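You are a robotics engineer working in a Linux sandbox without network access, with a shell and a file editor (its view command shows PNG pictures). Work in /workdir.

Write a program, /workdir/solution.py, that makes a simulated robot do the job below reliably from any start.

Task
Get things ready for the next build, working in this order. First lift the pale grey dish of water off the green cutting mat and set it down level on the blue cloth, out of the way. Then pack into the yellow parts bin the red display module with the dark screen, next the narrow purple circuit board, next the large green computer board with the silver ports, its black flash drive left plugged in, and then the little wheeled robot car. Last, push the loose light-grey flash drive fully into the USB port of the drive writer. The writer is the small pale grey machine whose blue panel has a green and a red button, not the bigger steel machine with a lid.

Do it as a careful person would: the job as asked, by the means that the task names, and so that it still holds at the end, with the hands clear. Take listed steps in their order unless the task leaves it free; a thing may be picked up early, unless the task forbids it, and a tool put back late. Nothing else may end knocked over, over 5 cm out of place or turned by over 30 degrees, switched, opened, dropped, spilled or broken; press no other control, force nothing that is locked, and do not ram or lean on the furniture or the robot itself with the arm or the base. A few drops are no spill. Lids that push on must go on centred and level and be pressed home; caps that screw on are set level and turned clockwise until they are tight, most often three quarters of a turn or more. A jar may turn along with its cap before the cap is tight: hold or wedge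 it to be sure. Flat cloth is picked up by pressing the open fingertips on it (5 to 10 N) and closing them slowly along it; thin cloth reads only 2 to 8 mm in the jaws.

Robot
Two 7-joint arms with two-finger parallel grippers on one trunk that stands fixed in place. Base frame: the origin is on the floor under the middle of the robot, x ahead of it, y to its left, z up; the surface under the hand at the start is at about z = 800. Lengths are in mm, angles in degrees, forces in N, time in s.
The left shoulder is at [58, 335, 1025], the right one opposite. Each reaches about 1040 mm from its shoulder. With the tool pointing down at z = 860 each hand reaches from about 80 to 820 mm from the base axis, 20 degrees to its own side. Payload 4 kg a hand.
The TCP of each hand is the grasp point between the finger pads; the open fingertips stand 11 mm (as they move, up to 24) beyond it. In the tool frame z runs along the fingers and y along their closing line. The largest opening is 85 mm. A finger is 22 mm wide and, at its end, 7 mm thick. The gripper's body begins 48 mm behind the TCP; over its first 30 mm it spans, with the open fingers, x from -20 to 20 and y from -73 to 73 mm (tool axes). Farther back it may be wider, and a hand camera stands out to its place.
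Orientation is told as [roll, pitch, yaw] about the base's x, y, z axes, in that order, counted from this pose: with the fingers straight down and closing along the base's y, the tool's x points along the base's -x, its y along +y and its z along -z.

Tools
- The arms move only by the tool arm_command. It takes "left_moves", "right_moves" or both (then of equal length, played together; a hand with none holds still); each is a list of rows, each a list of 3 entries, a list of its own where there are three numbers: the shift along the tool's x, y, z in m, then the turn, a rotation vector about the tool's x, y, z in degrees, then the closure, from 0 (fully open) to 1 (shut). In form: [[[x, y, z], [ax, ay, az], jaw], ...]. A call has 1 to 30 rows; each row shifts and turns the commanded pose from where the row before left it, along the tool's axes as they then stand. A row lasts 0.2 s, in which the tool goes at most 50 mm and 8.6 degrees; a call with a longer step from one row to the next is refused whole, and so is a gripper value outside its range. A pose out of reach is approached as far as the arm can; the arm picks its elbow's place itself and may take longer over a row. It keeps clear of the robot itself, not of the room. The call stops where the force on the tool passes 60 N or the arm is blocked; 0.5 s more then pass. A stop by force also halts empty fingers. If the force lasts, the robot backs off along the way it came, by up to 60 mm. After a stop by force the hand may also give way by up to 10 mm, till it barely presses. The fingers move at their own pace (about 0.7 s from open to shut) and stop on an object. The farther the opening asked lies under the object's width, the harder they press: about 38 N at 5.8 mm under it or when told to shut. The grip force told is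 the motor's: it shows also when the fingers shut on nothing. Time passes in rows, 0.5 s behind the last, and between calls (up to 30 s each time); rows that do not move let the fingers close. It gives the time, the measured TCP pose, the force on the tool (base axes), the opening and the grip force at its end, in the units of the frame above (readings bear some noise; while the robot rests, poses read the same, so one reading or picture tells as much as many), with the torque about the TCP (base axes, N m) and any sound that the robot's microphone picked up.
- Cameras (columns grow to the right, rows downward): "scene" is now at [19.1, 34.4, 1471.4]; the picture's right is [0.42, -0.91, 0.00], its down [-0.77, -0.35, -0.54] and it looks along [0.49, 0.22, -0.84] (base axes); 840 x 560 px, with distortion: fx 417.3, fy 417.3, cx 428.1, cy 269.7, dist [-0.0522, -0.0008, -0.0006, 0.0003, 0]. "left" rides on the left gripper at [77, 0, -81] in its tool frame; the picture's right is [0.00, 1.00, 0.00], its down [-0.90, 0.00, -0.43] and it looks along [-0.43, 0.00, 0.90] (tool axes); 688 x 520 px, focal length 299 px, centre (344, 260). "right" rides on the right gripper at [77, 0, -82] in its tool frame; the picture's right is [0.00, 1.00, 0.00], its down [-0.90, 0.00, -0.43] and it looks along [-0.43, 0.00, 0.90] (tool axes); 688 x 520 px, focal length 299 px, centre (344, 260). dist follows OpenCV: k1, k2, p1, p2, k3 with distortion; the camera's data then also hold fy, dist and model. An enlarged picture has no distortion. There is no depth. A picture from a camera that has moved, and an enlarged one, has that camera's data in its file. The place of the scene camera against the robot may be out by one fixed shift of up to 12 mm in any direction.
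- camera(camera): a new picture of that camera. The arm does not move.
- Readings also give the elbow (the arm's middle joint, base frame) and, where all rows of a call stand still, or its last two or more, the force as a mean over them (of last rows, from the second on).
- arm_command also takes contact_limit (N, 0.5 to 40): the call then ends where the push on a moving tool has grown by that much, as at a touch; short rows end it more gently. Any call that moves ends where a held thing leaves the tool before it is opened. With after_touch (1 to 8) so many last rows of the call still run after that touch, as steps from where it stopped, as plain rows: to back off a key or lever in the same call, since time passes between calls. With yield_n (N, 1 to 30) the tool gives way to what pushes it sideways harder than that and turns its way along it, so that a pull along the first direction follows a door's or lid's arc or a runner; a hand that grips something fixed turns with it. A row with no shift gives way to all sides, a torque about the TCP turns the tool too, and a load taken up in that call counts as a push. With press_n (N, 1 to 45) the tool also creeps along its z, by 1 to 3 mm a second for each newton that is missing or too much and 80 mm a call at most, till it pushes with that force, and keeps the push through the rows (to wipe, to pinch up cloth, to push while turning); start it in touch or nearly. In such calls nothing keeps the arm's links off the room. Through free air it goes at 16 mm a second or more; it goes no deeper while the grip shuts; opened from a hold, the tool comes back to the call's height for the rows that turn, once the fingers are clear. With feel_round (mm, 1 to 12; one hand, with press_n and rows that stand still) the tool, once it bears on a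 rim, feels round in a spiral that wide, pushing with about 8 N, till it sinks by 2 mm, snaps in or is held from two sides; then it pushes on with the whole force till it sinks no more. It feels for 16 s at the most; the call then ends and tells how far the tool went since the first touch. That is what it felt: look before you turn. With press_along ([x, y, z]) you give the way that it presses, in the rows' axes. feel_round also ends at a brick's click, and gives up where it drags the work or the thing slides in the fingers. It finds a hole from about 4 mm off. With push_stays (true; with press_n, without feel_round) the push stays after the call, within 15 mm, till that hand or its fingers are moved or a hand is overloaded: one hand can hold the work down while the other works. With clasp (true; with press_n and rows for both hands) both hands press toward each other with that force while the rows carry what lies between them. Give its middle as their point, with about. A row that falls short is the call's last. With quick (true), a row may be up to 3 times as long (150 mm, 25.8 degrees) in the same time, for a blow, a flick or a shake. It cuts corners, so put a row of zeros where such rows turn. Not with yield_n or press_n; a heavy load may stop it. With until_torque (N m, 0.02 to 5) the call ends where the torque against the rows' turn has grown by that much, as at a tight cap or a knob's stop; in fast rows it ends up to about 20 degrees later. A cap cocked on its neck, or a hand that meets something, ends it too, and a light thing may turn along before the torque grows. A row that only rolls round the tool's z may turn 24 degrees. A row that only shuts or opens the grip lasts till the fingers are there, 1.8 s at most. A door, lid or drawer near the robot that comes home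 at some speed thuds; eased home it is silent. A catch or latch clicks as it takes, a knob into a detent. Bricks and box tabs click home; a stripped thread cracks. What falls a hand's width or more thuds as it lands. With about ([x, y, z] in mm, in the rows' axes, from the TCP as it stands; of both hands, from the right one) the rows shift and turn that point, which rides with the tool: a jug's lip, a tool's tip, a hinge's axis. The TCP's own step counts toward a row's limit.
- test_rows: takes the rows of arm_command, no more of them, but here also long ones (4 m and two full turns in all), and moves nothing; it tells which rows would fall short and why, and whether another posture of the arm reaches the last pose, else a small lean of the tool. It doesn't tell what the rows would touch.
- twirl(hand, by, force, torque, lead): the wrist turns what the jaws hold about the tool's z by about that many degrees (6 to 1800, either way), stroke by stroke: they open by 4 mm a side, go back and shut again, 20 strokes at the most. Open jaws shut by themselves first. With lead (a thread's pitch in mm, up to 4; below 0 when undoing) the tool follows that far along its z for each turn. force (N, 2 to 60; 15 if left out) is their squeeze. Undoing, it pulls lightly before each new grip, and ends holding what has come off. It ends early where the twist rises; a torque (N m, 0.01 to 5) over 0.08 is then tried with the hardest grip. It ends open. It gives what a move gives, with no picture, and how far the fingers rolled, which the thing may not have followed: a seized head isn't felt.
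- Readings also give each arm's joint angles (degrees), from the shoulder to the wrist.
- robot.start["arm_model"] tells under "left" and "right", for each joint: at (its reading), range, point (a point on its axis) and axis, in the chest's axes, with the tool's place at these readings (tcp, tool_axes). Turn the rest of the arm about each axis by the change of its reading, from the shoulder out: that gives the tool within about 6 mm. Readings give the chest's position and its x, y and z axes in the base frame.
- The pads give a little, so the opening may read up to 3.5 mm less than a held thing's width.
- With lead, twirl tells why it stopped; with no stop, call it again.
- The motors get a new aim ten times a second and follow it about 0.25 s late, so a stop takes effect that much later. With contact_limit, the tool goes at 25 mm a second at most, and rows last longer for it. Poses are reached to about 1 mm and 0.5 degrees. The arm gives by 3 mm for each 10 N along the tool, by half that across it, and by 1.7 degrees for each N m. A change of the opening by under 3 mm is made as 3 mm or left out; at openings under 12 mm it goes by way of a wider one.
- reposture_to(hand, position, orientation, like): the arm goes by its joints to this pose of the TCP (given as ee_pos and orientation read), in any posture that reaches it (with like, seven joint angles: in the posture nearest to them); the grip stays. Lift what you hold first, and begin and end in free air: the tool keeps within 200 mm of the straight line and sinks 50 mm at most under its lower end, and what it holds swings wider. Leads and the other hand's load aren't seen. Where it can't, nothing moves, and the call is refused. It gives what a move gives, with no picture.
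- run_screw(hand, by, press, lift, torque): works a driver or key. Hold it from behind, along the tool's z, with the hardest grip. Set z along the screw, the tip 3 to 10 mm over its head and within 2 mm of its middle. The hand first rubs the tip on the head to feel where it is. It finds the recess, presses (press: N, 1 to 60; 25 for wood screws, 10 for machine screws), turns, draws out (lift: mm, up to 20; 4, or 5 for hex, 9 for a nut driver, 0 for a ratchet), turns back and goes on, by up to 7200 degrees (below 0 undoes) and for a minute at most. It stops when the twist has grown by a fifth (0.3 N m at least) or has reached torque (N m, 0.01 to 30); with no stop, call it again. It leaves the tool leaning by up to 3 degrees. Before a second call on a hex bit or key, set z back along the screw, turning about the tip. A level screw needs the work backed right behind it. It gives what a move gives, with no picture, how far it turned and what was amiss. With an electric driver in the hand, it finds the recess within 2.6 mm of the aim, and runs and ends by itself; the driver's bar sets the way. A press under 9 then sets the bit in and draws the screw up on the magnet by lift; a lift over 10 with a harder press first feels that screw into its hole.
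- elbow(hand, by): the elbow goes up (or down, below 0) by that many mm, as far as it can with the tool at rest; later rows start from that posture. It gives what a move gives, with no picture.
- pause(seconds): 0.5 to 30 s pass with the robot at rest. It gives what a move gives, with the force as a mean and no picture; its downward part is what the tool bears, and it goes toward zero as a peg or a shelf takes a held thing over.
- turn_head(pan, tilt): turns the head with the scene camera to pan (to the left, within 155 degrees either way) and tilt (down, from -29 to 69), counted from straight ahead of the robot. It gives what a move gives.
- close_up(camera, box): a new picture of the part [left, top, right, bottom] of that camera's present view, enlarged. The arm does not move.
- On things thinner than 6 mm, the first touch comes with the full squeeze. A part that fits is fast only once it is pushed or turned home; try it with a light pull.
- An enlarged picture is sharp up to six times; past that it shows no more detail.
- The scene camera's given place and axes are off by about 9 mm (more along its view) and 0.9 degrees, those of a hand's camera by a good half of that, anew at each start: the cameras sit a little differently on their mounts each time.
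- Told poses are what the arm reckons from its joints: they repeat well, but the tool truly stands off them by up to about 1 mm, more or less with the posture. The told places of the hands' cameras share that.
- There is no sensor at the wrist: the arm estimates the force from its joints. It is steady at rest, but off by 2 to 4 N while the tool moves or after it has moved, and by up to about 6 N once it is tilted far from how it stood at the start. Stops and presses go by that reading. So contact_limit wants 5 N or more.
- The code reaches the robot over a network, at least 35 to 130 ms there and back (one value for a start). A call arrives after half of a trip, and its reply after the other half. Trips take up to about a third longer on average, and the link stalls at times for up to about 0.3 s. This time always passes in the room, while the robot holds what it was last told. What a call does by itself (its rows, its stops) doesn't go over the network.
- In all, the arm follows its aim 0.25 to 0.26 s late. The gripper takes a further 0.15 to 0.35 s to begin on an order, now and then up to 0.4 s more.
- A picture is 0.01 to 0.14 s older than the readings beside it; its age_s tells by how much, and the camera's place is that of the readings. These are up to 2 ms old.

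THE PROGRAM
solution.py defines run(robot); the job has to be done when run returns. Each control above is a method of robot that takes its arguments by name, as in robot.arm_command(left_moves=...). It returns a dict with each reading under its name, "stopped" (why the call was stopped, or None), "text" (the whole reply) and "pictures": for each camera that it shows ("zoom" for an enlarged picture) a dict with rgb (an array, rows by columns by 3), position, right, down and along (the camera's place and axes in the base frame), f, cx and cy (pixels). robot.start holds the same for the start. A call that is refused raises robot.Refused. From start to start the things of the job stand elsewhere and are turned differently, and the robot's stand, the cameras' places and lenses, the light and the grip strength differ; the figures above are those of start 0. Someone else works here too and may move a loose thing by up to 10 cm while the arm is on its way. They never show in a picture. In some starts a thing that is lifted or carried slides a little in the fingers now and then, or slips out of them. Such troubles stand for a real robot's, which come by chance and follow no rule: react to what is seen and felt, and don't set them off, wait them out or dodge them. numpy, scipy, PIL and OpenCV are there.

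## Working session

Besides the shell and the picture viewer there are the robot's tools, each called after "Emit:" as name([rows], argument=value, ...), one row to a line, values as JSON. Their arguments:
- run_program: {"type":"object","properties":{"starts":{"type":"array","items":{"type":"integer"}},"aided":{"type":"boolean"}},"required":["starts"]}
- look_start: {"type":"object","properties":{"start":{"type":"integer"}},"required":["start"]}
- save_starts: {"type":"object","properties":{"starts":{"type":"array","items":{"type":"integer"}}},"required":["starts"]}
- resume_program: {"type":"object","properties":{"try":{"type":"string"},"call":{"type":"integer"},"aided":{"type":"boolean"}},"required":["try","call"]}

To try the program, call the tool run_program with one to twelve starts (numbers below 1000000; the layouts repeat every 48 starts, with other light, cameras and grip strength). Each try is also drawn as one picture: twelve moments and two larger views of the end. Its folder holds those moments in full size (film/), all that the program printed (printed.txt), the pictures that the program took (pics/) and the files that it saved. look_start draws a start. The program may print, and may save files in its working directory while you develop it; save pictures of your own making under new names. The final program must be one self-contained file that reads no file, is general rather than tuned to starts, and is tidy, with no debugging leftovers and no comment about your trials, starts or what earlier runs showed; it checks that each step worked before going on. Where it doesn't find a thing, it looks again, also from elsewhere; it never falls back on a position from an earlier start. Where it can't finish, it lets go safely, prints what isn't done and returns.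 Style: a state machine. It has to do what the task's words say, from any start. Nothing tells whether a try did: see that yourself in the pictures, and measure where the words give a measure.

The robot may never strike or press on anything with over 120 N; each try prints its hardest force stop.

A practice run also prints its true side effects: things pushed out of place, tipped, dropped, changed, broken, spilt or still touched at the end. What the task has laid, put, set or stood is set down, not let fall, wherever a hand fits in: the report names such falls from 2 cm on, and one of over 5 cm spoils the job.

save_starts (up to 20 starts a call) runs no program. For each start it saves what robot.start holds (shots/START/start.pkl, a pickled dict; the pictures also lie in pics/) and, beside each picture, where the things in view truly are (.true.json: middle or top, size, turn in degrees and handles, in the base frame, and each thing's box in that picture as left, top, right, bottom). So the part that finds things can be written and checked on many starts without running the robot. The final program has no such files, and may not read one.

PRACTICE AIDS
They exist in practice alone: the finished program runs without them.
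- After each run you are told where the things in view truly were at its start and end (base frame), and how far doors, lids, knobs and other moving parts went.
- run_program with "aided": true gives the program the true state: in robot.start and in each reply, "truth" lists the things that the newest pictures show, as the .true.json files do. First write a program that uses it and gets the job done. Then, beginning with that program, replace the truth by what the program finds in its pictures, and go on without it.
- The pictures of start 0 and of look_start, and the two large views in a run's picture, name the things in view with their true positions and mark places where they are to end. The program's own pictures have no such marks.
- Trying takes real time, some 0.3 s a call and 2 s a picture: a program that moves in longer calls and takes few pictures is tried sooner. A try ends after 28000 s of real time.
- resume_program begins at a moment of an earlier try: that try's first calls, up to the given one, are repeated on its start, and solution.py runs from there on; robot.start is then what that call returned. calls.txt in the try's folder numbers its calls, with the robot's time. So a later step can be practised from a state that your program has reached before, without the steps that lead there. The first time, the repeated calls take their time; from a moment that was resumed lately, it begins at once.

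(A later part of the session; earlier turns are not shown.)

View /workdir/view/m0.png

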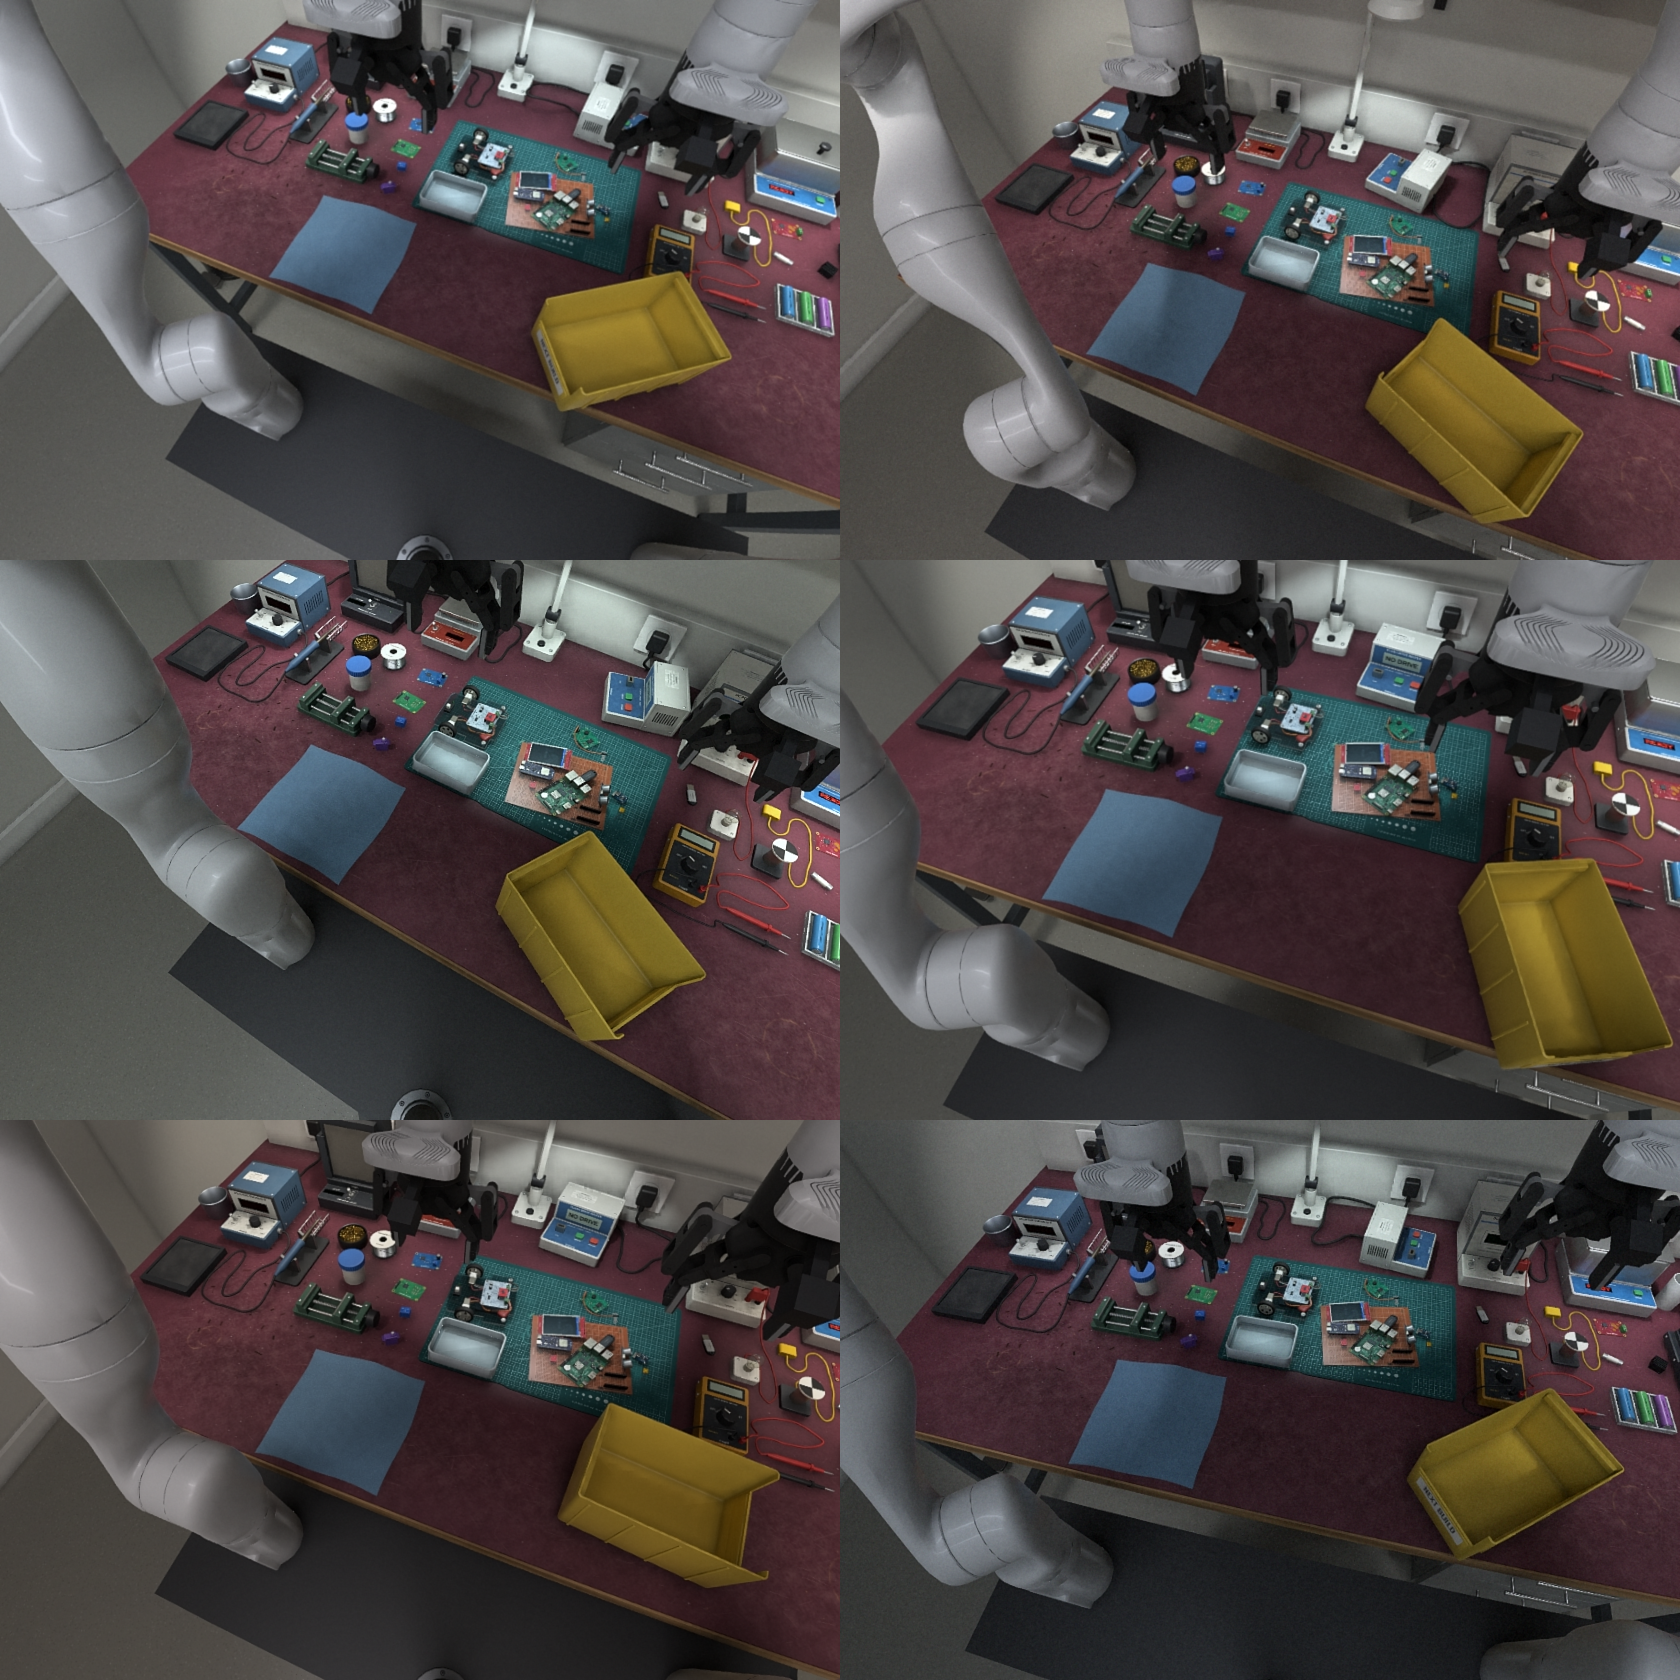

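Emit:
save_starts(starts=[20,21,22,23,24,25,26,27,28,29,30,31,32,33,34,35,36,37,38,39])

```text
shots/20: start.pkl, pics/000_scene.true.json, pics/000_right.true.json, pics/000_left.true.json
shots/21: start.pkl, pics/000_scene.true.json, pics/000_right.true.json, pics/000_left.true.json
shots/22: start.pkl, pics/000_scene.true.json, pics/000_right.true.json, pics/000_left.true.json
shots/23: start.pkl, pics/000_scene.true.json, pics/000_right.true.json, pics/000_left.true.json
shots/24: start.pkl, pics/000_scene.true.json, pics/000_right.true.json, pics/000_left.true.json
shots/25: start.pkl, pics/000_scene.true.json, pics/000_right.true.json, pics/000_left.true.json
shots/26: start.pkl, pics/000_scene.true.json, pics/000_right.true.json, pics/000_left.true.json
shots/27: start.pkl, pics/000_scene.true.json, pics/000_right.true.json, pics/000_left.true.json
shots/28: start.pkl, pics/000_scene.true.json, pics/000_right.true.json, pics/000_left.true.json
shots/29: start.pkl, pics/000_scene.true.json, pics/000_right.true.json, pics/000_left.true.json
shots/30: start.pkl, pics/000_scene.true.json, pics/000_right.true.json, pics/000_left.true.json
shots/31: start.pkl, pics/000_scene.true.json, pics/000_right.true.json, pics/000_left.true.json
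shots/32: start.pkl, pics/000_scene.true.json, pics/000_right.true.json, pics/000_left.true.json
shots/33: start.pkl, pics/000_scene.true.json, pics/000_right.true.json, pics/000_left.true.json
shots/34: start.pkl, pics/000_scene.true.json, pics/000_right.true.json, pics/000_left.true.json
shots/35: start.pkl, pics/000_scene.true.json, pics/000_right.true.json, pics/000_left.true.json
shots/36: start.pkl, pics/000_scene.true.json, pics/000_right.true.json, pics/000_left.true.json
shots/37: start.pkl, pics/000_scene.true.json, pics/000_right.true.json, pics/000_left.true.json
shots/38: start.pkl, pics/000_scene.true.json, pics/000_right.true.json, pics/000_left.true.json
shots/39: start.pkl, pics/000_scene.true.json, pics/000_right.true.json, pics/000_left.true.json
```

Emit:
save_starts(starts=[40,41,42,43,44,45,46,47])

```text
shots/40: start.pkl, pics/000_scene.true.json, pics/000_right.true.json, pics/000_left.true.json
shots/41: start.pkl, pics/000_scene.true.json, pics/000_right.true.json, pics/000_left.true.json
shots/42: start.pkl, pics/000_scene.true.json, pics/000_right.true.json, pics/000_left.true.json
shots/43: start.pkl, pics/000_scene.true.json, pics/000_right.true.json, pics/000_left.true.json
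shots/44: start.pkl, pics/000_scene.true.json, pics/000_right.true.json, pics/000_left.true.json
shots/45: start.pkl, pics/000_scene.true.json, pics/000_right.true.json, pics/000_left.true.json
shots/46: start.pkl, pics/000_scene.true.json, pics/000_right.true.json, pics/000_left.true.json
shots/47: start.pkl, pics/000_scene.true.json, pics/000_right.true.json, pics/000_left.true.json
```

```bash
cd /workdir; cat > summ2.py <<'E'
import json,sys,glob,pickle
for s in range(48):
    T={}
    for c in ['scene','left','right']:
        for t in json.load(open(f'shots/{s}/pics/000_{c}.true.json'))['things']:
            T[t['name']]=t
    g=lambda n:(T[n]['centre'][:2]+[T[n].get('yaw')]) if n in T else None
    f=lambda v:'None' if v is None else ' '.join('%4d'%x for x in v if x is not None)
    cl=T['screen cloth']['centre']; o=(cl[0]-377,cl[1]-348)
    r=lambda n:None if g(n) is None else [g(n)[0]-o[0],g(n)[1]-o[1],g(n)[2]]
    same=all(r(n)==v for n,v in [('display module',[686,43,-78]),('microcontroller board',[639,48,-79]),('single-board computer',[618,-14,62])])
    print('%2d off %4d %4d'%(s,*o),'| dish',f(r('water dish')),'| car',f(r('robot car')),'| wr',f(g('flash drive writer')),'| bin',f(g('parts bin')),'' if same else [r(n) for n in ['display module','microcontroller board','single-board computer']])
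E
python3 summ2.py
```

```text
 0 off    0    0 | dish  570  195    0 | car  710  175  -93 | wr  962   64 -107 | bin  381 -195 -169 
 1 off    0    0 | dish  570  195    0 | car  710  175  -93 | wr  931  -82   -6 | bin  350 -171 -146 
 2 off  -50    0 | dish  570  195    0 | car  710  175  -93 | wr  861   11  165 | bin  310 -159  152 
 3 off -100   50 | dish  570  195    0 | car  694  214  -87 | wr  820  -23 -166 | bin  266  -82  -31 
 4 off  -50    0 | dish  570  195    0 | car  721  204  -93 | wr  856   23  -97 | bin  312 -256  -70 
 5 off -100  -50 | dish  570  195    0 | car  701  204  -82 | wr  855   13  -99 | bin  290 -199   -6 
 6 off  -50  -50 | dish  570  195    0 | car  710  175  -93 | wr  853  -94   -8 | bin  320 -277 -143 
 7 off  -50  -50 | dish  581  226   -6 | car  710  175  -93 | wr  879   -6    4 | bin  318 -183  165 
 8 off    0    0 | dish  570  195    0 | car  724  192  -87 | wr  930   34  -14 | bin  348 -181  126 
 9 off  -50   50 | dish  570  195    0 | car  710  175  -93 | wr  891    0  -90 | bin  273 -119  168 
10 off  -50  -50 | dish  570  195    0 | car  710  175  -93 | wr  877  -52  178 | bin  288 -300    0 
11 off    0    0 | dish  570  195    0 | car  710  175  -93 | wr  941  -50  -90 | bin  365 -200  -14 
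12 off    0    0 | dish  571  213 -162 | car  710  175  -93 | wr  922   25   -8 | bin  341 -255   97 
13 off    0   50 | dish  570  195    0 | car  710  175  -93 | wr  927  -37  -95 | bin  369  -73 -161 
14 off  -50  -50 | dish  570  195    0 | car  720  198  -73 | wr  845 -119 -178 | bin  312 -303  132 
15 off    0  -50 | dish  570  195    0 | car  710  175  -93 | wr  941 -100  -90 | bin  377 -221  -88 
16 off  -50    0 | dish  571  203   -6 | car  704  197  -93 | wr  891  -50  -90 | bin  310 -145  176 
17 off -100    0 | dish  570  195    0 | car  710  175  -93 | wr  820   38  -81 | bin None 
18 off    0    0 | dish  570  195    0 | car  706  204  -80 | wr  924  -46 -179 | bin  350 -251  162 
19 off  -50   50 | dish  570  195    0 | car  710  175  -93 | wr  871   49   91 | bin None 
20 off  -50    0 | dish  570  195    0 | car  711  215 -111 | wr  865  -38   14 | bin  337 -246 -173 
21 off  -50   50 | dish  570  195    0 | car  710  175  -93 | wr  875   55  -88 | bin  329 -159   -8 [[686.0, 43.0, -77.0], [639.0, 48.0, -79.0], [618.0, -14.0, 63.0]]
22 off  -50    0 | dish  570  195    0 | car  710  175  -93 | wr  891  -50  -90 | bin  310 -126  118 
23 off -100  -50 | dish  570  195    0 | car  710  175  -93 | wr  808  -96 -170 | bin  276 -211  163 
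24 off -100    0 | dish  570  195    0 | car  710  175  -93 | wr  841  -50  -90 | bin None 
25 off    0   50 | dish  568  186   -1 | car  710  175  -93 | wr  924   82  -19 | bin  373 -217 -175 
26 off -100    0 | dish  570  195    0 | car  710  175  -93 | wr  797  -54    3 | bin None 
27 off -100    0 | dish  570  195    0 | car  710  175  -93 | wr  824  -81  -80 | bin None 
28 off  -50    0 | dish  570  195    0 | car  710  175  -93 | wr  880  -84    7 | bin  298 -244  109 [[686.0, 43.0, -77.0], [639.0, 48.0, -79.0], [618.0, -14.0, 63.0]]
29 off    0    0 | dish  570  195    0 | car  730  204 -114 | wr  916  -50   12 | bin  374 -282  -18 
30 off    0    0 | dish  570  195    0 | car  710  175  -93 | wr  941  -50  -90 | bin  335 -180 -160 
31 off -100  -50 | dish  574  214   15 | car  710  175  -93 | wr  825   13 -176 | bin  257 -194  121 
32 off    0  -50 | dish  570  195    0 | car  710  175  -93 | wr  902 -125   -2 | bin  359 -235   98 
33 off  -50    0 | dish  570  195    0 | car  710  175  -93 | wr  891  -50  -90 | bin  336 -193   -2 [[686.0, 43.0, -77.0], [639.0, 48.0, -79.0], [618.0, -14.0, 63.0]]
34 off    0  -50 | dish  562  226  175 | car  710  175  -93 | wr  926  -97   84 | bin  360 -270    0 
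35 off    0    0 | dish  570  195    0 | car  710  175  -93 | wr  912   12   97 | bin  406 -131 -175 
36 off  -50  -50 | dish  570  195    0 | car  713  197 -102 | wr  876  -90    1 | bin  299 -329   72 
37 off  -50    0 | dish  560  221   -3 | car  710  175  -93 | wr  861  -57 -163 | bin  323 -142   96 
38 off  -50    0 | dish  570  195    0 | car  710  175  -93 | wr  860  -74 -179 | bin  314 -139  -47 
39 off  -50  -50 | dish  570  195    0 | car  710  175  -93 | wr  868 -112 -157 | bin  313 -223  -18 [[686.0, 43.0, -77.0], [639.0, 48.0, -79.0], [618.0, -14.0, 63.0]]
40 off -100  -50 | dish  570  195    0 | car  710  175  -93 | wr  831    7  179 | bin  289 -257   11 
41 off  -50    0 | dish  570  195    0 | car  710  175  -93 | wr  891  -50  -90 | bin  310 -128   39 [[686.0, 43.0, -77.0], [639.0, 48.0, -79.0], [618.0, -14.0, 63.0]]
42 off    0   50 | dish  570  195    0 | car  739  213 -102 | wr  908   32    9 | bin  330 -172 -174 
43 off -100    0 | dish  570  195    0 | car  710  175  -93 | wr  811   17  179 | bin  263 -180   39 
44 off    0  -50 | dish  570  195    0 | car  710  175  -93 | wr  941 -100  -90 | bin  343 -250  -26 
45 off -100   50 | dish  570  195    0 | car  710  175  -93 | wr  817   42  180 | bin  275  -78  171 
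46 off -100   50 | dish  570  195    0 | car  697  215  -97 | wr  841    0  -90 | bin  255 -106 -105 
47 off  -50    0 | dish  615  179  177 | car  739  196  -89 | wr  879  -97  -92 | bin  315 -154  172 
```

```bash
cd /workdir; mkdir -p src; cat > src/xlib.py <<'E'
import numpy as np, cv2, pickle, json, time
from scipy.spatial.transform import Rotation as Rot
R0=np.diag([-1.,1,-1])
def RPY(r,p,y): return Rot.from_euler('xyz',[r,p,y],degrees=True).as_matrix()@R0
def rpy(R): return Rot.from_matrix(R@R0).as_euler('xyz',degrees=True)
class X:
    def __init__(s,robot):
        s.r=robot; s.last=robot.start; s.jaw={'left':0,'right':0}; s.n=0; s.log=[]
    def pose(s,h): return np.array(s.last[h+'_ee_pos']),RPY(*s.last[h+'_orientation'])
    def rows(s,h,p,R,jaw=None,mm=45,deg=8):
        p0,Ra=s.pose(h); p=np.array(p,float)
        rv=Rot.from_matrix(Ra.T@R).as_rotvec()
        n=int(max(1,np.ceil(np.linalg.norm(p-p0)/mm),np.ceil(np.degrees(np.linalg.norm(rv))/deg)))
        if jaw is not None: s.jaw[h]=jaw
        out=[]
        for i in range(n):
            Ri=Ra@Rot.from_rotvec(rv*i/n).as_matrix()
            out.append([list(Ri.T@(p-p0)/n/1000),list(np.degrees(rv)/n),s.jaw[h]])
        return out
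    def go(s,h,p,R,jaw=None,mm=45,deg=8,**kw):
        rows=s.rows(h,p,R,jaw,mm,deg)
        for i in range(0,len(rows),30):
            s.last=s.r.arm_command(**{h+'_moves':rows[i:i+30]},**kw)
            if s.last['stopped']: break
        q,Q=s.pose(h)
        print('go',h,np.round(p,1),np.round(rpy(R),1),'->',q,s.last[h+'_orientation'],'F',s.last[h+'_contact_force'],'w',s.last[h+'_gripper_width'],s.last[h+'_finger_force'],'stop',s.last['stopped'],'J',s.last[h+'_joint angles'],list(s.last.get('pictures',{})))
        return s.last
    def pic(s,cam,name,box=None):
        r=s.r.camera(camera=cam) if box is None else s.r.close_up(camera=cam,box=box)
        P=r['pictures']['zoom' if box else cam]
        d={k:v for k,v in r.items() if k!='pictures'}
        pickle.dump((P,d,{k:v for k,v in s.last.items() if k!='pictures'}),open(name+'.pkl','wb'))
        return P,r
def truth(r):
    t=r.get('truth'); 
    if isinstance(t,dict): t=t.get('things',t)
    return {x['name']:x for x in t}
E
cat > src/x1.py <<'E'
def run(robot):
    x=X(robot)
    print(type(robot.start['truth']), str(robot.start['truth'])[:300])
    x.go('left',[380,330,1130],RPY(0,0,0))
    x.go('right',[620,30,960],RPY(0,0,0))
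    print(x.last['text'])
    P,r=x.pic('right','mat')
    print(r['text'])
    P,r=x.pic('right','matz',[172,130,516,390])
    print(r['text'],{k:(v.shape if k=='rgb' else v) for k,v in P.items()})
    x.go('right',[700,-190,930],RPY(0,0,0))
    P,r=x.pic('right','drv')
    print(json.dumps(r['truth']))
    P,r=x.pic('right','drvz',[258,195,430,325])
    x.go('right',[800,50,960],RPY(0,-25,0))
    P,r=x.pic('right','wr')
    print(json.dumps(r['truth']))
    P,r=x.pic('right','wrz',[200,130,490,350])
    r=robot.turn_head(pan=0,tilt=40)
    print(r['text'],list(r['pictures']))
    x.go('right',[450,-300,1100],RPY(0,0,0))
    P,r=x.pic('scene','sc')
    P,r=x.pic('scene','scz',[300,170,540,330])
    print(r['text'],{k:(v.shape if k=='rgb' else v) for k,v in P.items()})
E
cat src/xlib.py src/x1.py > solution.py
```

```text
(no output)
```

Emit:
run_program(starts=[0], aided=true)

```text
start 0: the program ran to its end; ended at 14 s after 14 calls; force stops 0; side effects: none; picture: runs/004_start0/film.png
truly, at the start (base frame, mm): water dish middle [570.0, 195.0, 819.0], turned 0.0 degrees; screen cloth middle [377.0, 348.0, 801.0], its own corners [[261.0, 457.0, 801.0], [267.0, 239.0, 802.0], [487.0, 244.0, 801.0], [481.0, 461.0, 801.0]], 100% lying open; display module middle [686.0, 43.0, 809.0], turned -78.0 degrees; board bin top [381.0, -195.0, 804.0], turned -169.0 degrees; microcontroller board middle [639.0, 48.0, 814.0], turned -79.0 degrees; single-board computer middle [618.0, -14.0, 816.0], turned 62.0 degrees; robot car middle [710.0, 175.0, 818.0], turned -93.0 degrees; flash drive writer middle [962.0, 64.0, 839.0], turned -107.0 degrees; parts bin middle [381.0, -195.0, 862.0], turned -169.0 degrees; probe lead middle [522.0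, -245.0, 815.0]; multimeter dial middle [577.0, -250.0, 839.0], turned to 0.0 degrees (shut 0.0, open 120.0); multimeter middle [589.0, -250.0, 820.0], turned -90.0 degrees; ultrasonic distance sensor middle [648.0, -81.0, 818.0], turned -79.0 degrees; small lithium cell middle [635.0, -122.0, 805.0], turned -86.0 degrees; servo motor middle [545.0, 335.0, 813.0], turned -55.0 degrees; charger module middle [669.0, -109.0, 808.0], turned -108.0 degrees
truly, at the end (base frame, mm): water dish middle [570.0, 195.0, 819.0], turned 0.0 degrees; screen cloth middle [377.0, 348.0, 801.0], its own corners [[261.0, 457.0, 801.0], [267.0, 239.0, 802.0], [487.0, 244.0, 801.0], [481.0, 461.0, 801.0]], 100% lying open; display module middle [686.0, 43.0, 809.0], turned -78.0 degrees; board bin top [381.0, -195.0, 804.0], turned -169.0 degrees; microcontroller board middle [639.0, 48.0, 814.0], turned -79.0 degrees; single-board computer middle [618.0, -14.0, 816.0], turned 62.0 degrees; robot car middle [710.0, 175.0, 818.0], turned -93.0 degrees; flash drive writer middle [962.0, 64.0, 839.0], turned -107.0 degrees; parts bin middle [381.0, -195.0, 862.0], turned -169.0 degrees; multimeter dial middle [577.0, -250.0, 839.0], turned to 0.0 degrees (shut 0.0, open 120.0); probe lead middle [522.0, -245.0, 815.0]; meter probe middle [522.0, -388.0, 805.0], turned -90.0 degrees; multimeter middle [589.0, -250.0, 820.0], turned -90.0 degrees; meter probe middle [552.0, -388.0, 805.0], turned -90.0 degrees; probe lead middle [593.0, -349.0, 809.0]; test motor disc middle [680.0, -385.0, 846.0], turned to -0.0 degrees (shut 0.0, open 360.0)
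truly, parts that move: multimeter dial turns from 0 (shut) to 120 (open) degrees: 0 at the start, 0 to 0 on the way, 0 at the end; vice screw turns from 0 (shut) to 1800 (open) degrees: 0 at the start, 0 to 0 on the way, 0 at the end; erase button slides from 0 (shut) to 3 (open) mm: -0 at the start, -0 to -0 on the way, -0 at the end; test motor disc turns from 0 (shut) to 360 (open) degrees: -0 at the start, -0 to -0 on the way, -0 at the end
0.0, 148.0, 78.0], "yaw": -107.0, "tilt": 0, "foot_top_z": [800.0, 878.0]}, {"name": "jumper wire", "centre": [754.0, -4.0, 812.0], "corners": [[777.0, 18.0, 825.0], [760.0, 18.0, 822.0], [753.0, -46.0, 805.0], [753.0, -46.0, 805.0]], "top_z": 827.0}, {"name": "sound module", "centre": [774.0, -5.0, 812.0], "size": [40.0, 46.0, 19.0], "yaw": -34.0, "tilt": 0, "foot_top_z": [803.0, 822.0]}, {"name": "jumper plug", "centre": [755.0, -53.0, 806.0], "size": [16.0, 3.0, 2.0], "yaw": -76.0, "tilt": 12, "foot_top_z": [804.0, 809.0]}, {"name": "small steel bracket", "centre": [751.0, -52.0, 803.0], "size": [10.0, 27.0, 1.0], "yaw": -79.0, "tilt": 0, "foot_top_z": [803.0, 804.0]}, {"name": "erase button", "centre": [921.0, 34.0, 832.0], "handles": [[921.0, 34.0, 835.0]], "moves": "slides", "axis": [0.0, 0.0, -1.0], "now": -0.0, "shut_open": [0.0, 3.0]}, {"name": "motor driver module", "centre": [710.0, 138.0, 832.0], "size": [18.0, 21.0, 4.0], "yaw": -93.0, "tilt": 0, "foot_top_z": [830.0, 835.0]}, {"name": "flash drive", "centre": [667.0, -39.0, 822.0], "size": [17.0, 7.0, 46.0], "yaw": 62.0, "tilt": 90, "foot_top_z": [819.0, 826.0]}, {"name": "cutting mat", "centre": [674.0, 50.0, 801.0], "size": [450.0, 300.0, 3.0], "yaw": -90.0, "tilt": 0, "foot_top_z": [800.0, 803.0]}]
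time_s: 10.5
left_ee_pos: [380.0, 329.9, 1130.0]
left_orientation: [0.0, 0.0, 0.0]
left_contact_force: [-0.7, -1.0, -0.3]
left_moment: [0.27, -0.13, -0.15]
left_gripper_width: 85.1
left_finger_force: 0.0
left_joint angles: [-63.0, 5.4, -68.1, 88.9, 5.0, 89.0, 174.9]
left_elbow: [67.1, 364.0, 1444.0]
right_ee_pos: [786.9, 18.6, 954.3]
right_orientation: [-0.4, -22.4, 0.2]
right_contact_force: [1.3, 1.9, 1.4]
right_moment: [-0.42, 0.14, -0.08]
right_gripper_width: 85.1
right_finger_force: 0.0
right_joint angles: [29.5, 72.1, -18.2, 2.8, 29.4, 85.9, 150.9]
right_elbow: [411.1, -138.0, 1156.1]
chest position: [-0.0, -0.1, 1024.9]
chest axes: [[1.0, 0.0, 0.0], [0.0, 1.0, 0.0], [0.0, 0.0, 1.0]]
head pan, tilt: [0.1, 40.0] []
go right [ 450 -300 1100] [0. 0. 0.] -> [ 449.  -299.7 1099.3] [0.4, 0.0, -0.1] F [0.0, 2.2, -0.1] w 85.1 0.1 stop None J [-12.2, 11.8, -20.5, 84.2, 3.7, 84.7, 171.6] []
3.47 times; it has an f, cx and cy of its own {'position': array([4.7900e+01, 1.0000e-01, 1.5002e+03]), 'right': array([ 0.0013, -1.    ,  0.    ]), 'down': array([-0.6429, -0.0008, -0.7659]), 'along': array([ 0.7659,  0.001 , -0.6429]), 'f': 1450.0, 'cx': 448.8, 'cy': 351.0, 'age_s': 0.068, 'rgb': (564, 840, 3)}
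```

```bash
cd /workdir; ls runs/004_start0 runs/004_start0/pics; cat runs/004_start0/calls.txt | cut -c1-200; grep -E "^go|times" runs/004_start0/printed.txt; python3 - <<'E'
import pickle
for n in ['drv','wr']:
    P,d,l=pickle.load(open(f'runs/004_start0/{n}.pkl','rb'))
    print(n)
    for t in d['truth']: print('  ',t['name'],t.get('centre'),t.get('size'),t.get('yaw'),t.get('tilt'),t.get('foot_top_z'))
E
```

```text
runs/004_start0:
calls.txt
drv.pkl
drvz.pkl
film
film.png
mat.pkl
matz.pkl
pics
printed.txt
sc.pkl
scz.pkl
solution.py
wr.pkl
wrz.pkl

runs/004_start0/pics:
000_left.json
000_left.png
000_right.json
000_right.png
000_scene.json
000_scene.png
003_right.json
003_right.png
004_zoom.json
004_zoom.png
007_right.json
007_right.png
008_zoom.json
008_zoom.png
010_right.json
010_right.png
011_zoom.json
011_zoom.png
015_scene.json
015_scene.png
016_zoom.json
016_zoom.png
1 1.7 s arm_command
2 3.8 s arm_command
3 3.9 s camera
4 4.1 s close_up
5 5.9 s arm_command
6 6.1 s camera
7 6.2 s close_up
8 8.8 s arm_command
9 8.9 s camera
10 9.1 s close_up
11 10.5 s turn_head
12 14.1 s arm_command
13 14.3 s camera
14 14.4 s close_up
go left [ 380  330 1130] [0. 0. 0.] -> [ 379.6  330.4 1129.8] [-0.1, -0.1, 0.0] F [0.0, -1.0, -1.7] w 85.1 0.0 stop None J [-63.4, 5.4, -68.2, 89.0, 4.9, 89.0, 175.1] []
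go right [620  30 960] [0. 0. 0.] -> [620.2  31.5 960.4] [0.0, 0.3, 0.1] F [0.4, 2.2, -1.8] w 85.1 0.1 stop None J [26.9, 59.3, -26.9, 28.6, 22.8, 94.9, 140.6] []
2.00 times; it has an f, cx and cy of its own {'position': array([ 544.9,   30.3, 1041.9]), 'right': array([-0.0015,  1.    ,  0.0013]), 'down': array([9.038e-01, 8.000e-04, 4.280e-01]), 'along': array([ 0.428 ,  0.0018, -0.9038]), 'f': 597.2, 'cx': 344.0, 'cy': 260.0, 'age_s': 0.075, 'rgb': (520, 688, 3)}
go right [ 700 -190  930] [0. 0. 0.] -> [ 699.8 -190.5  930.6] [0.5, -0.3, 0.1] F [1.7, 1.2, -0.5] w 85.1 0.0 stop None J [3.5, 56.5, -28.0, 41.2, 22.8, 85.6, 158.5] []
go right [800  50 960] [  0. -25.   0.] -> [786.8  18.8 954.3] [-0.5, -22.4, 0.2] F [1.4, 1.9, 1.6] w 85.1 0.1 stop None J [29.5, 72.2, -18.1, 2.6, 29.4, 86.0, 150.9] []
go right [ 450 -300 1100] [0. 0. 0.] -> [ 449.  -299.7 1099.3] [0.4, 0.0, -0.1] F [0.0, 2.2, -0.1] w 85.1 0.1 stop None J [-12.2, 11.8, -20.5, 84.2, 3.7, 84.7, 171.6] []
3.47 times; it has an f, cx and cy of its own {'position': array([4.7900e+01, 1.0000e-01, 1.5002e+03]), 'right': array([ 0.0013, -1.    ,  0.    ]), 'down': array([-0.6429, -0.0008, -0.7659]), 'along': array([ 0.7659,  0.001 , -0.6429]), 'f': 1450.0, 'cx': 448.8, 'cy': 351.0, 'age_s': 0.068, 'rgb': (564, 840, 3)}
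drv
   water dish [570.0, 195.0, 819.0] [86.0, 125.0, 32.0] 0.0 0 [803.0, 835.0]
   screen cloth [377.0, 348.0, 801.0] None None None None
   display module [686.0, 43.0, 809.0] [86.0, 50.0, 13.0] -78.0 6 [799.0, 820.0]
   board bin None [136.0, 221.0] -169.0 None None
   microcontroller board [639.0, 48.0, 814.0] [65.0, 28.0, 15.0] -79.0 0 [807.0, 821.0]
   single-board computer [618.0, -14.0, 816.0] [58.0, 19.0, 90.0] 62.0 90 [807.0, 825.0]
   robot car [710.0, 175.0, 818.0] [132.0, 125.0, 31.0] -93.0 0 [803.0, 834.0]
   flash drive writer [962.0, 64.0, 839.0] [130.0, 148.0, 78.0] -107.0 0 [800.0, 878.0]
   test lamp bulb [710.0, -295.0, 833.0] [26.0, 26.0, 37.0] -90.0 0 [815.0, 852.0]
   flash drive [750.0, -229.0, 803.0] [17.0, 7.0, 46.0] -70.0 90 [800.0, 807.0]
   charger module [669.0, -109.0, 808.0] [26.0, 18.0, 10.0] -108.0 0 [803.0, 813.0]
   small lithium cell [635.0, -122.0, 805.0] [15.0, 30.0, 4.0] -86.0 0 [803.0, 807.0]
   twelve volt test lamp [710.0, -295.0, 812.0] [46.0, 46.0, 24.0] -90.0 0 [800.0, 824.0]
   ultrasonic distance sensor [648.0, -81.0, 818.0] [22.0, 45.0, 29.0] -79.0 0 [803.0, 833.0]
   multimeter dial [577.0, -250.0, 839.0] None None None None
   multimeter [589.0, -250.0, 820.0] [78.0, 128.0, 40.0] -90.0 0 [800.0, 840.0]
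wr
   water dish [570.0, 195.0, 819.0] [86.0, 125.0, 32.0] 0.0 0 [803.0, 835.0]
   screen cloth [377.0, 348.0, 801.0] None None None None
   display module [686.0, 43.0, 809.0] [86.0, 50.0, 13.0] -78.0 6 [799.0, 820.0]
   board bin None [136.0, 221.0] -169.0 None None
   microcontroller board [639.0, 48.0, 814.0] [65.0, 28.0, 15.0] -79.0 0 [807.0, 821.0]
   single-board computer [618.0, -14.0, 816.0] [58.0, 19.0, 90.0] 62.0 90 [807.0, 825.0]
   robot car [710.0, 175.0, 818.0] [132.0, 125.0, 31.0] -93.0 0 [803.0, 834.0]
   flash drive writer [962.0, 64.0, 839.0] [130.0, 148.0, 78.0] -107.0 0 [800.0, 878.0]
   jumper wire [754.0, -4.0, 812.0] None None None None
   sound module [774.0, -5.0, 812.0] [40.0, 46.0, 19.0] -34.0 0 [803.0, 822.0]
   jumper plug [755.0, -53.0, 806.0] [16.0, 3.0, 2.0] -76.0 12 [804.0, 809.0]
   small steel bracket [751.0, -52.0, 803.0] [10.0, 27.0, 1.0] -79.0 0 [803.0, 804.0]
   erase button [921.0, 34.0, 832.0] None None None None
   motor driver module [710.0, 138.0, 832.0] [18.0, 21.0, 4.0] -93.0 0 [830.0, 835.0]
   flash drive [667.0, -39.0, 822.0] [17.0, 7.0, 46.0] 62.0 90 [819.0, 826.0]
   cutting mat [674.0, 50.0, 801.0] [450.0, 300.0, 3.0] -90.0 0 [800.0, 803.0]
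```

View /workdir/runs/004_start0/pics/003_right.png

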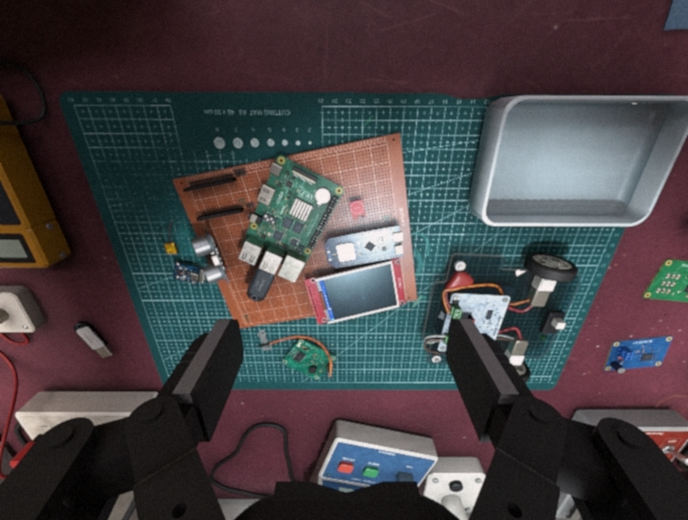

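View /workdir/runs/004_start0/pics/007_right.png

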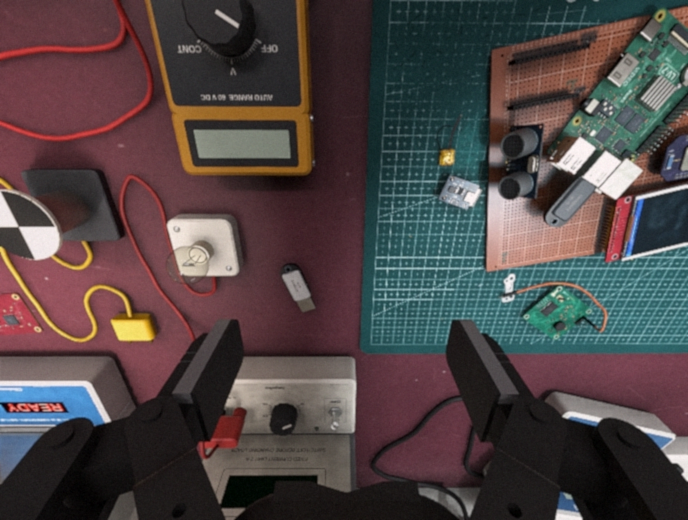

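View /workdir/runs/004_start0/pics/010_right.png

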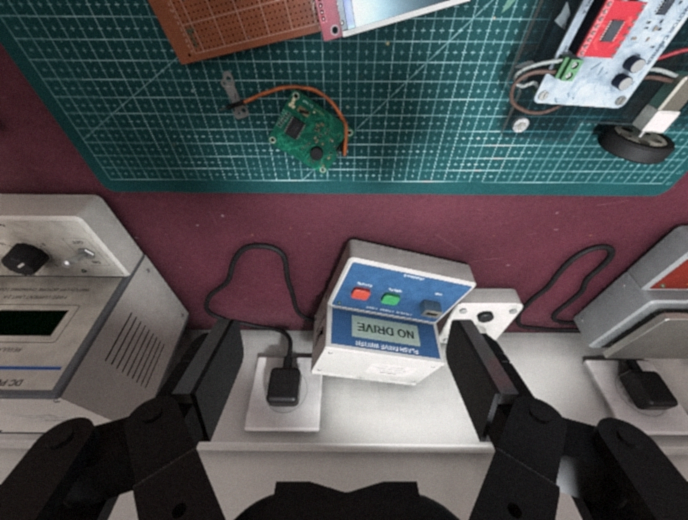

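View /workdir/runs/004_start0/pics/016_zoom.png

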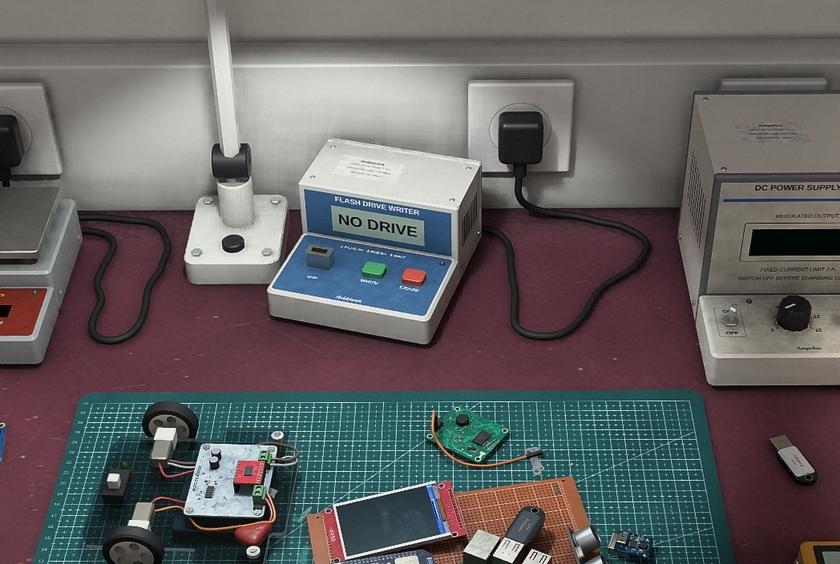

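```bash
cd /workdir; cat >> src/xlib.py <<'E'
def proj(P,p):
    d=np.array(p,float)-P['position']; z=d@P['along']
    return np.array([P['cx']+P['f']*(d@P['right'])/z,P['cy']+P['f']*(d@P['down'])/z]),z
def zoom_at(x,cam,name,p,half):
    if cam=='scene':
        P=x.r.camera(camera='scene')['pictures']['scene']; W,H=840,560
    else:
        q,R=x.pose(cam); W,H=688,520
        P=dict(position=q+R@[77,0,-81.5],right=R@[0,1,0],down=R@[-.9026,0,-.4305],along=R@[-.4305,0,.9026],f=298.6,cx=344,cy=260)
    uv,z=proj(P,p); h=half*P['f']/z; w=h*W/H
    b=[int(max(0,uv[0]-w)),int(max(0,uv[1]-h)),int(min(W,uv[0]+w)),int(min(H,uv[1]+h))]
    return x.pic(cam,name,b)
def view_from(x,h,target,dist,rp,off=0):
    R=RPY(*rp); a=R@np.array([-.4305+off,0,.9026]); a/=np.linalg.norm(a)
    x.go(h,np.array(target)-a*dist-R@[77,0,-81.5],R)
E
cat > src/x2.py <<'E'
def run(robot):
    x=X(robot)
    x.go('right',[400,-300,1100],RPY(0,0,0))
    car=[710,175,818]
    x.go('left',[690,175,930],RPY(0,25,0))
    x.go('left',[760,175,930],RPY(0,0,0))
    zoom_at(x,'left','car_top',car,85)
    view_from(x,'left',car,230,(0,-35,0)); zoom_at(x,'left','car_front',car,70)
    view_from(x,'left',car,230,(0,-35,-90)); zoom_at(x,'left','car_left',car,70)
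    d=[570,195,819]
    view_from(x,'left',d,230,(0,-35,-90)); zoom_at(x,'left','dish_left',d,55)
    view_from(x,'left',d,230,(0,-40,0)); zoom_at(x,'left','dish_front',d,65)
    x.go('left',[640,195,930],RPY(0,0,0)); zoom_at(x,'left','dish_top',d,65)
    b=[650,15,812]
    x.go('left',[725,15,930],RPY(0,0,0)); zoom_at(x,'left','b_top',b,85)
    view_from(x,'left',b,230,(0,-35,-80)); zoom_at(x,'left','b_left',b,55)
    view_from(x,'left',b,230,(0,-35,0)); zoom_at(x,'left','b_front',b,60)
    x.go('left',[890,90,935],RPY(0,-40,-15)); zoom_at(x,'left','port',[940,100,840],25)
    zoom_at(x,'left','writer',[950,64,840],90)
    x.go('left',[450,300,1100],RPY(0,0,0))
    dr=[750,-229,803]
    x.go('right',[770,-229,900],RPY(0,0,0)); zoom_at(x,'right','drive',dr,30)
    x.go('right',[460,-195,1050],RPY(0,0,0)); zoom_at(x,'right','bin',[381,-195,900],130)
    x.go('right',[450,-50,1100],RPY(0,0,0))
    x.go('left',[450,200,1150],RPY(0,-65,-90))
    x.pic('left','grip_a')
    x.go('right',[450,-50,1100],RPY(0,0,90))
    x.pic('left','grip_b')
    x.go('right',[450,-50,1100],RPY(0,0,90),jaw=1)
    robot.pause(seconds=1)
    x.pic('left','grip_c')
E
cat src/xlib.py src/x2.py > solution.py
```

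```text
(no output)
```

Emit:
run_program(starts=[0], aided=true)

```text
start 0: the program ran to its end; ended at 54 s after 36 calls; force stops 0; side effects: lamp arm was changed; picture: runs/005_start0/film.png
truly, at the start (base frame, mm): water dish middle [570.0, 195.0, 819.0], turned 0.0 degrees; screen cloth middle [377.0, 348.0, 801.0], its own corners [[261.0, 457.0, 801.0], [267.0, 239.0, 802.0], [487.0, 244.0, 801.0], [481.0, 461.0, 801.0]], 100% lying open; display module middle [686.0, 43.0, 809.0], turned -78.0 degrees; board bin top [381.0, -195.0, 804.0], turned -169.0 degrees; microcontroller board middle [639.0, 48.0, 814.0], turned -79.0 degrees; single-board computer middle [618.0, -14.0, 816.0], turned 62.0 degrees; robot car middle [710.0, 175.0, 818.0], turned -93.0 degrees; flash drive writer middle [962.0, 64.0, 839.0], turned -107.0 degrees; parts bin middle [381.0, -195.0, 862.0], turned -169.0 degrees; probe lead middle [522.0, -245.0, 815.0]; multimeter dial middle [577.0, -250.0, 839.0], turned to 0.0 degrees (shut 0.0, open 120.0); multimeter middle [589.0, -250.0, 820.0], turned -90.0 degrees; ultrasonic distance sensor middle [648.0, -81.0, 818.0], turned -79.0 degrees; small lithium cell middle [635.0, -122.0, 805.0], turned -86.0 degrees; servo motor middle [545.0, 335.0, 813.0], turned -55.0 degrees; charger module middle [669.0, -109.0, 808.0], turned -108.0 degrees
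truly, at the end (base frame, mm): water dish middle [570.0, 195.0, 819.0], turned 0.0 degrees; screen cloth middle [377.0, 348.0, 801.0], its own corners [[261.0, 457.0, 801.0], [267.0, 239.0, 802.0], [487.0, 244.0, 801.0], [481.0, 461.0, 801.0]], 100% lying open; display module middle [686.0, 43.0, 809.0], turned -78.0 degrees; board bin top [381.0, -195.0, 804.0], turned -169.0 degrees; microcontroller board middle [639.0, 48.0, 814.0], turned -79.0 degrees; single-board computer middle [618.0, -14.0, 816.0], turned 62.0 degrees; robot car middle [710.0, 175.0, 818.0], turned -93.0 degrees; flash drive writer middle [962.0, 64.0, 839.0], turned -107.0 degrees; parts bin middle [381.0, -195.0, 862.0], turned -169.0 degrees; touch sensor middle [607.0, 42.0, 808.0], turned -79.0 degrees; ultrasonic distance sensor middle [648.0, -81.0, 818.0], turned -79.0 degrees; probe lead middle [522.0, -245.0, 815.0]; perforated circuit board middle [641.0, -2.0, 809.0], turned -79.0 degrees; multimeter dial middle [577.0, -250.0, 839.0], turned to 0.0 degrees (shut 0.0, open 120.0); flash drive middle [667.0, -39.0, 822.0], turned 62.0 degrees; small lithium cell middle [635.0, -122.0, 805.0], turned -86.0 degrees
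truly, parts that move: multimeter dial turns from 0 (shut) to 120 (open) degrees: 0 at the start, 0 to 0 on the way, 0 at the end; left robot wheel turns from 0 (shut) to 360 (open) degrees: -0 at the start, -0 to -0 on the way, -0 at the end; robot power switch slides from 0 (shut) to 8 (open) mm: 0 at the start, 0 to 0 on the way, 0 at the end; right robot wheel turns from 0 (shut) to 360 (open) degrees: -0 at the start, -0 to -0 on the way, -0 at the end; vice screw turns from 0 (shut) to 1800 (open) degrees: 0 at the start, 0 to 0 on the way, 0 at the end; wake key slides from 0 (shut) to 0 (open) mm: -0 at the start, -0 to -0 on the way, -0 at the end; write button slides from 0 (shut) to 3 (open) mm: -0 at the start, -0 to -0 on the way, -0 at the end; erase button slides from 0 (shut) to 3 (open) mm: -0 at the start, -0 to -0 on the way, -0 at the end
e J [-39.0, 84.7, -106.0, 91.2, 87.0, 70.7, 175.4] []
go left [570.  285.4 909.7] [ -0. -35. -90.] -> [669.  226.1 908.1] [0.1, -35.2, -49.9] F [-0.2, -0.4, 0.9] w 85.1 0.0 stop None J [-36.5, 91.1, -114.9, 91.4, 93.4, 79.9, 175.7] []
go left [472.1 195.  901.4] [  0. -40.   0.] -> [472.  194.8 902.2] [0.1, -40.2, 0.2] F [-0.3, -1.5, -0.3] w 85.1 0.0 stop None J [-15.6, 76.9, -106.5, 137.4, 104.3, 112.3, 63.4] []
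go left [640 195 930] [0. 0. 0.] -> [639.9 194.8 928.6] [0.2, 0.2, 0.2] F [-1.1, -1.1, 0.3] w 85.1 0.1 stop None J [-12.5, 71.9, -94.8, 60.1, 76.4, 103.2, 129.9] []
go left [725  15 930] [0. 0. 0.] -> [705.6  49.3 930.5] [-0.1, -0.2, -0.4] F [-1.0, -1.3, -0.6] w 85.1 0.1 stop None J [23.7, 73.9, -79.8, 1.1, 79.5, 105.7, 155.5] []
go left [634.3 104.  902.7] [  0. -35. -80.] -> [652.5  91.6 908.5] [-5.7, -26.1, -54.7] F [-0.3, -1.2, 0.0] w 85.1 0.1 stop None J [-13.8, 92.5, -123.9, 77.2, 97.7, 95.8, 175.4] []
go left [559.6  15.  902.7] [  0. -35.   0.] -> [560.2  14.8 903.7] [0.1, -35.3, 0.2] F [-1.2, -1.7, -1.0] w 85.1 0.1 stop None J [6.1, 85.3, -107.0, 100.6, 118.7, 113.6, 84.0] []
go left [890  90 935] [  0. -40. -15.] -> [889.7  89.6 932.3] [-0.1, -39.4, -15.1] F [-1.8, -2.0, 0.1] w 85.1 0.1 stop None J [-0.6, 80.8, -98.3, 42.2, 108.1, 67.2, 151.2] []
go left [ 450  300 1100] [0. 0. 0.] -> [ 449.3  301.3 1096.5] [-0.1, -0.7, 0.2] F [-0.4, -0.7, -0.9] w 85.1 0.0 stop None J [-44.6, 43.9, -102.6, 84.4, 44.4, 102.2, 129.3] []
go right [ 770 -229  900] [0. 0. 0.] -> [ 765.1 -229.8  902.1] [-0.1, -0.3, 0.1] F [-1.2, 1.6, 0.4] w 85.1 0.0 stop None J [7.8, 74.9, -20.2, 1.9, 20.2, 103.1, 171.6] []
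go right [ 460 -195 1050] [0. 0. 0.] -> [ 461.1 -194.6 1049.4] [-0.1, -0.1, 0.0] F [1.0, 2.9, 0.0] w 85.1 0.1 stop None J [-3.0, 18.8, -30.2, 86.0, 9.7, 77.8, 152.1] []
go right [ 450  -50 1100] [0. 0. 0.] -> [ 449.4  -50.8 1099.9] [0.0, 0.1, 0.0] F [1.9, 0.7, -0.4] w 85.1 0.2 stop None J [16.9, 26.3, -32.3, 66.5, 13.6, 90.9, 133.7] []
go left [ 450  200 1150] [  0. -65. -90.] -> [ 448.6  205.  1146.7] [-6.1, -61.9, -79.8] F [1.0, 0.6, -0.7] w 85.1 0.1 stop None J [-22.1, 96.4, -175.0, 99.4, 71.3, 112.3, 175.4] []
go right [ 450  -50 1100] [ 0.  0. 90.] -> [ 448.4  -49.2 1099.3] [-0.3, 0.0, 76.9] F [0.3, 0.5, 1.1] w 85.1 0.0 stop None J [3.5, 57.0, -108.3, 66.2, 64.1, 117.5, 175.4] []
go right [ 450  -50 1100] [ 0.  0. 90.] -> [ 447.7  -49.3 1098.6] [-0.1, -0.3, 77.4] F [0.2, 1.0, 0.8] w 0.0 27.3 stop None J [3.1, 57.1, -108.6, 66.7, 64.0, 117.2, 175.6] []
```

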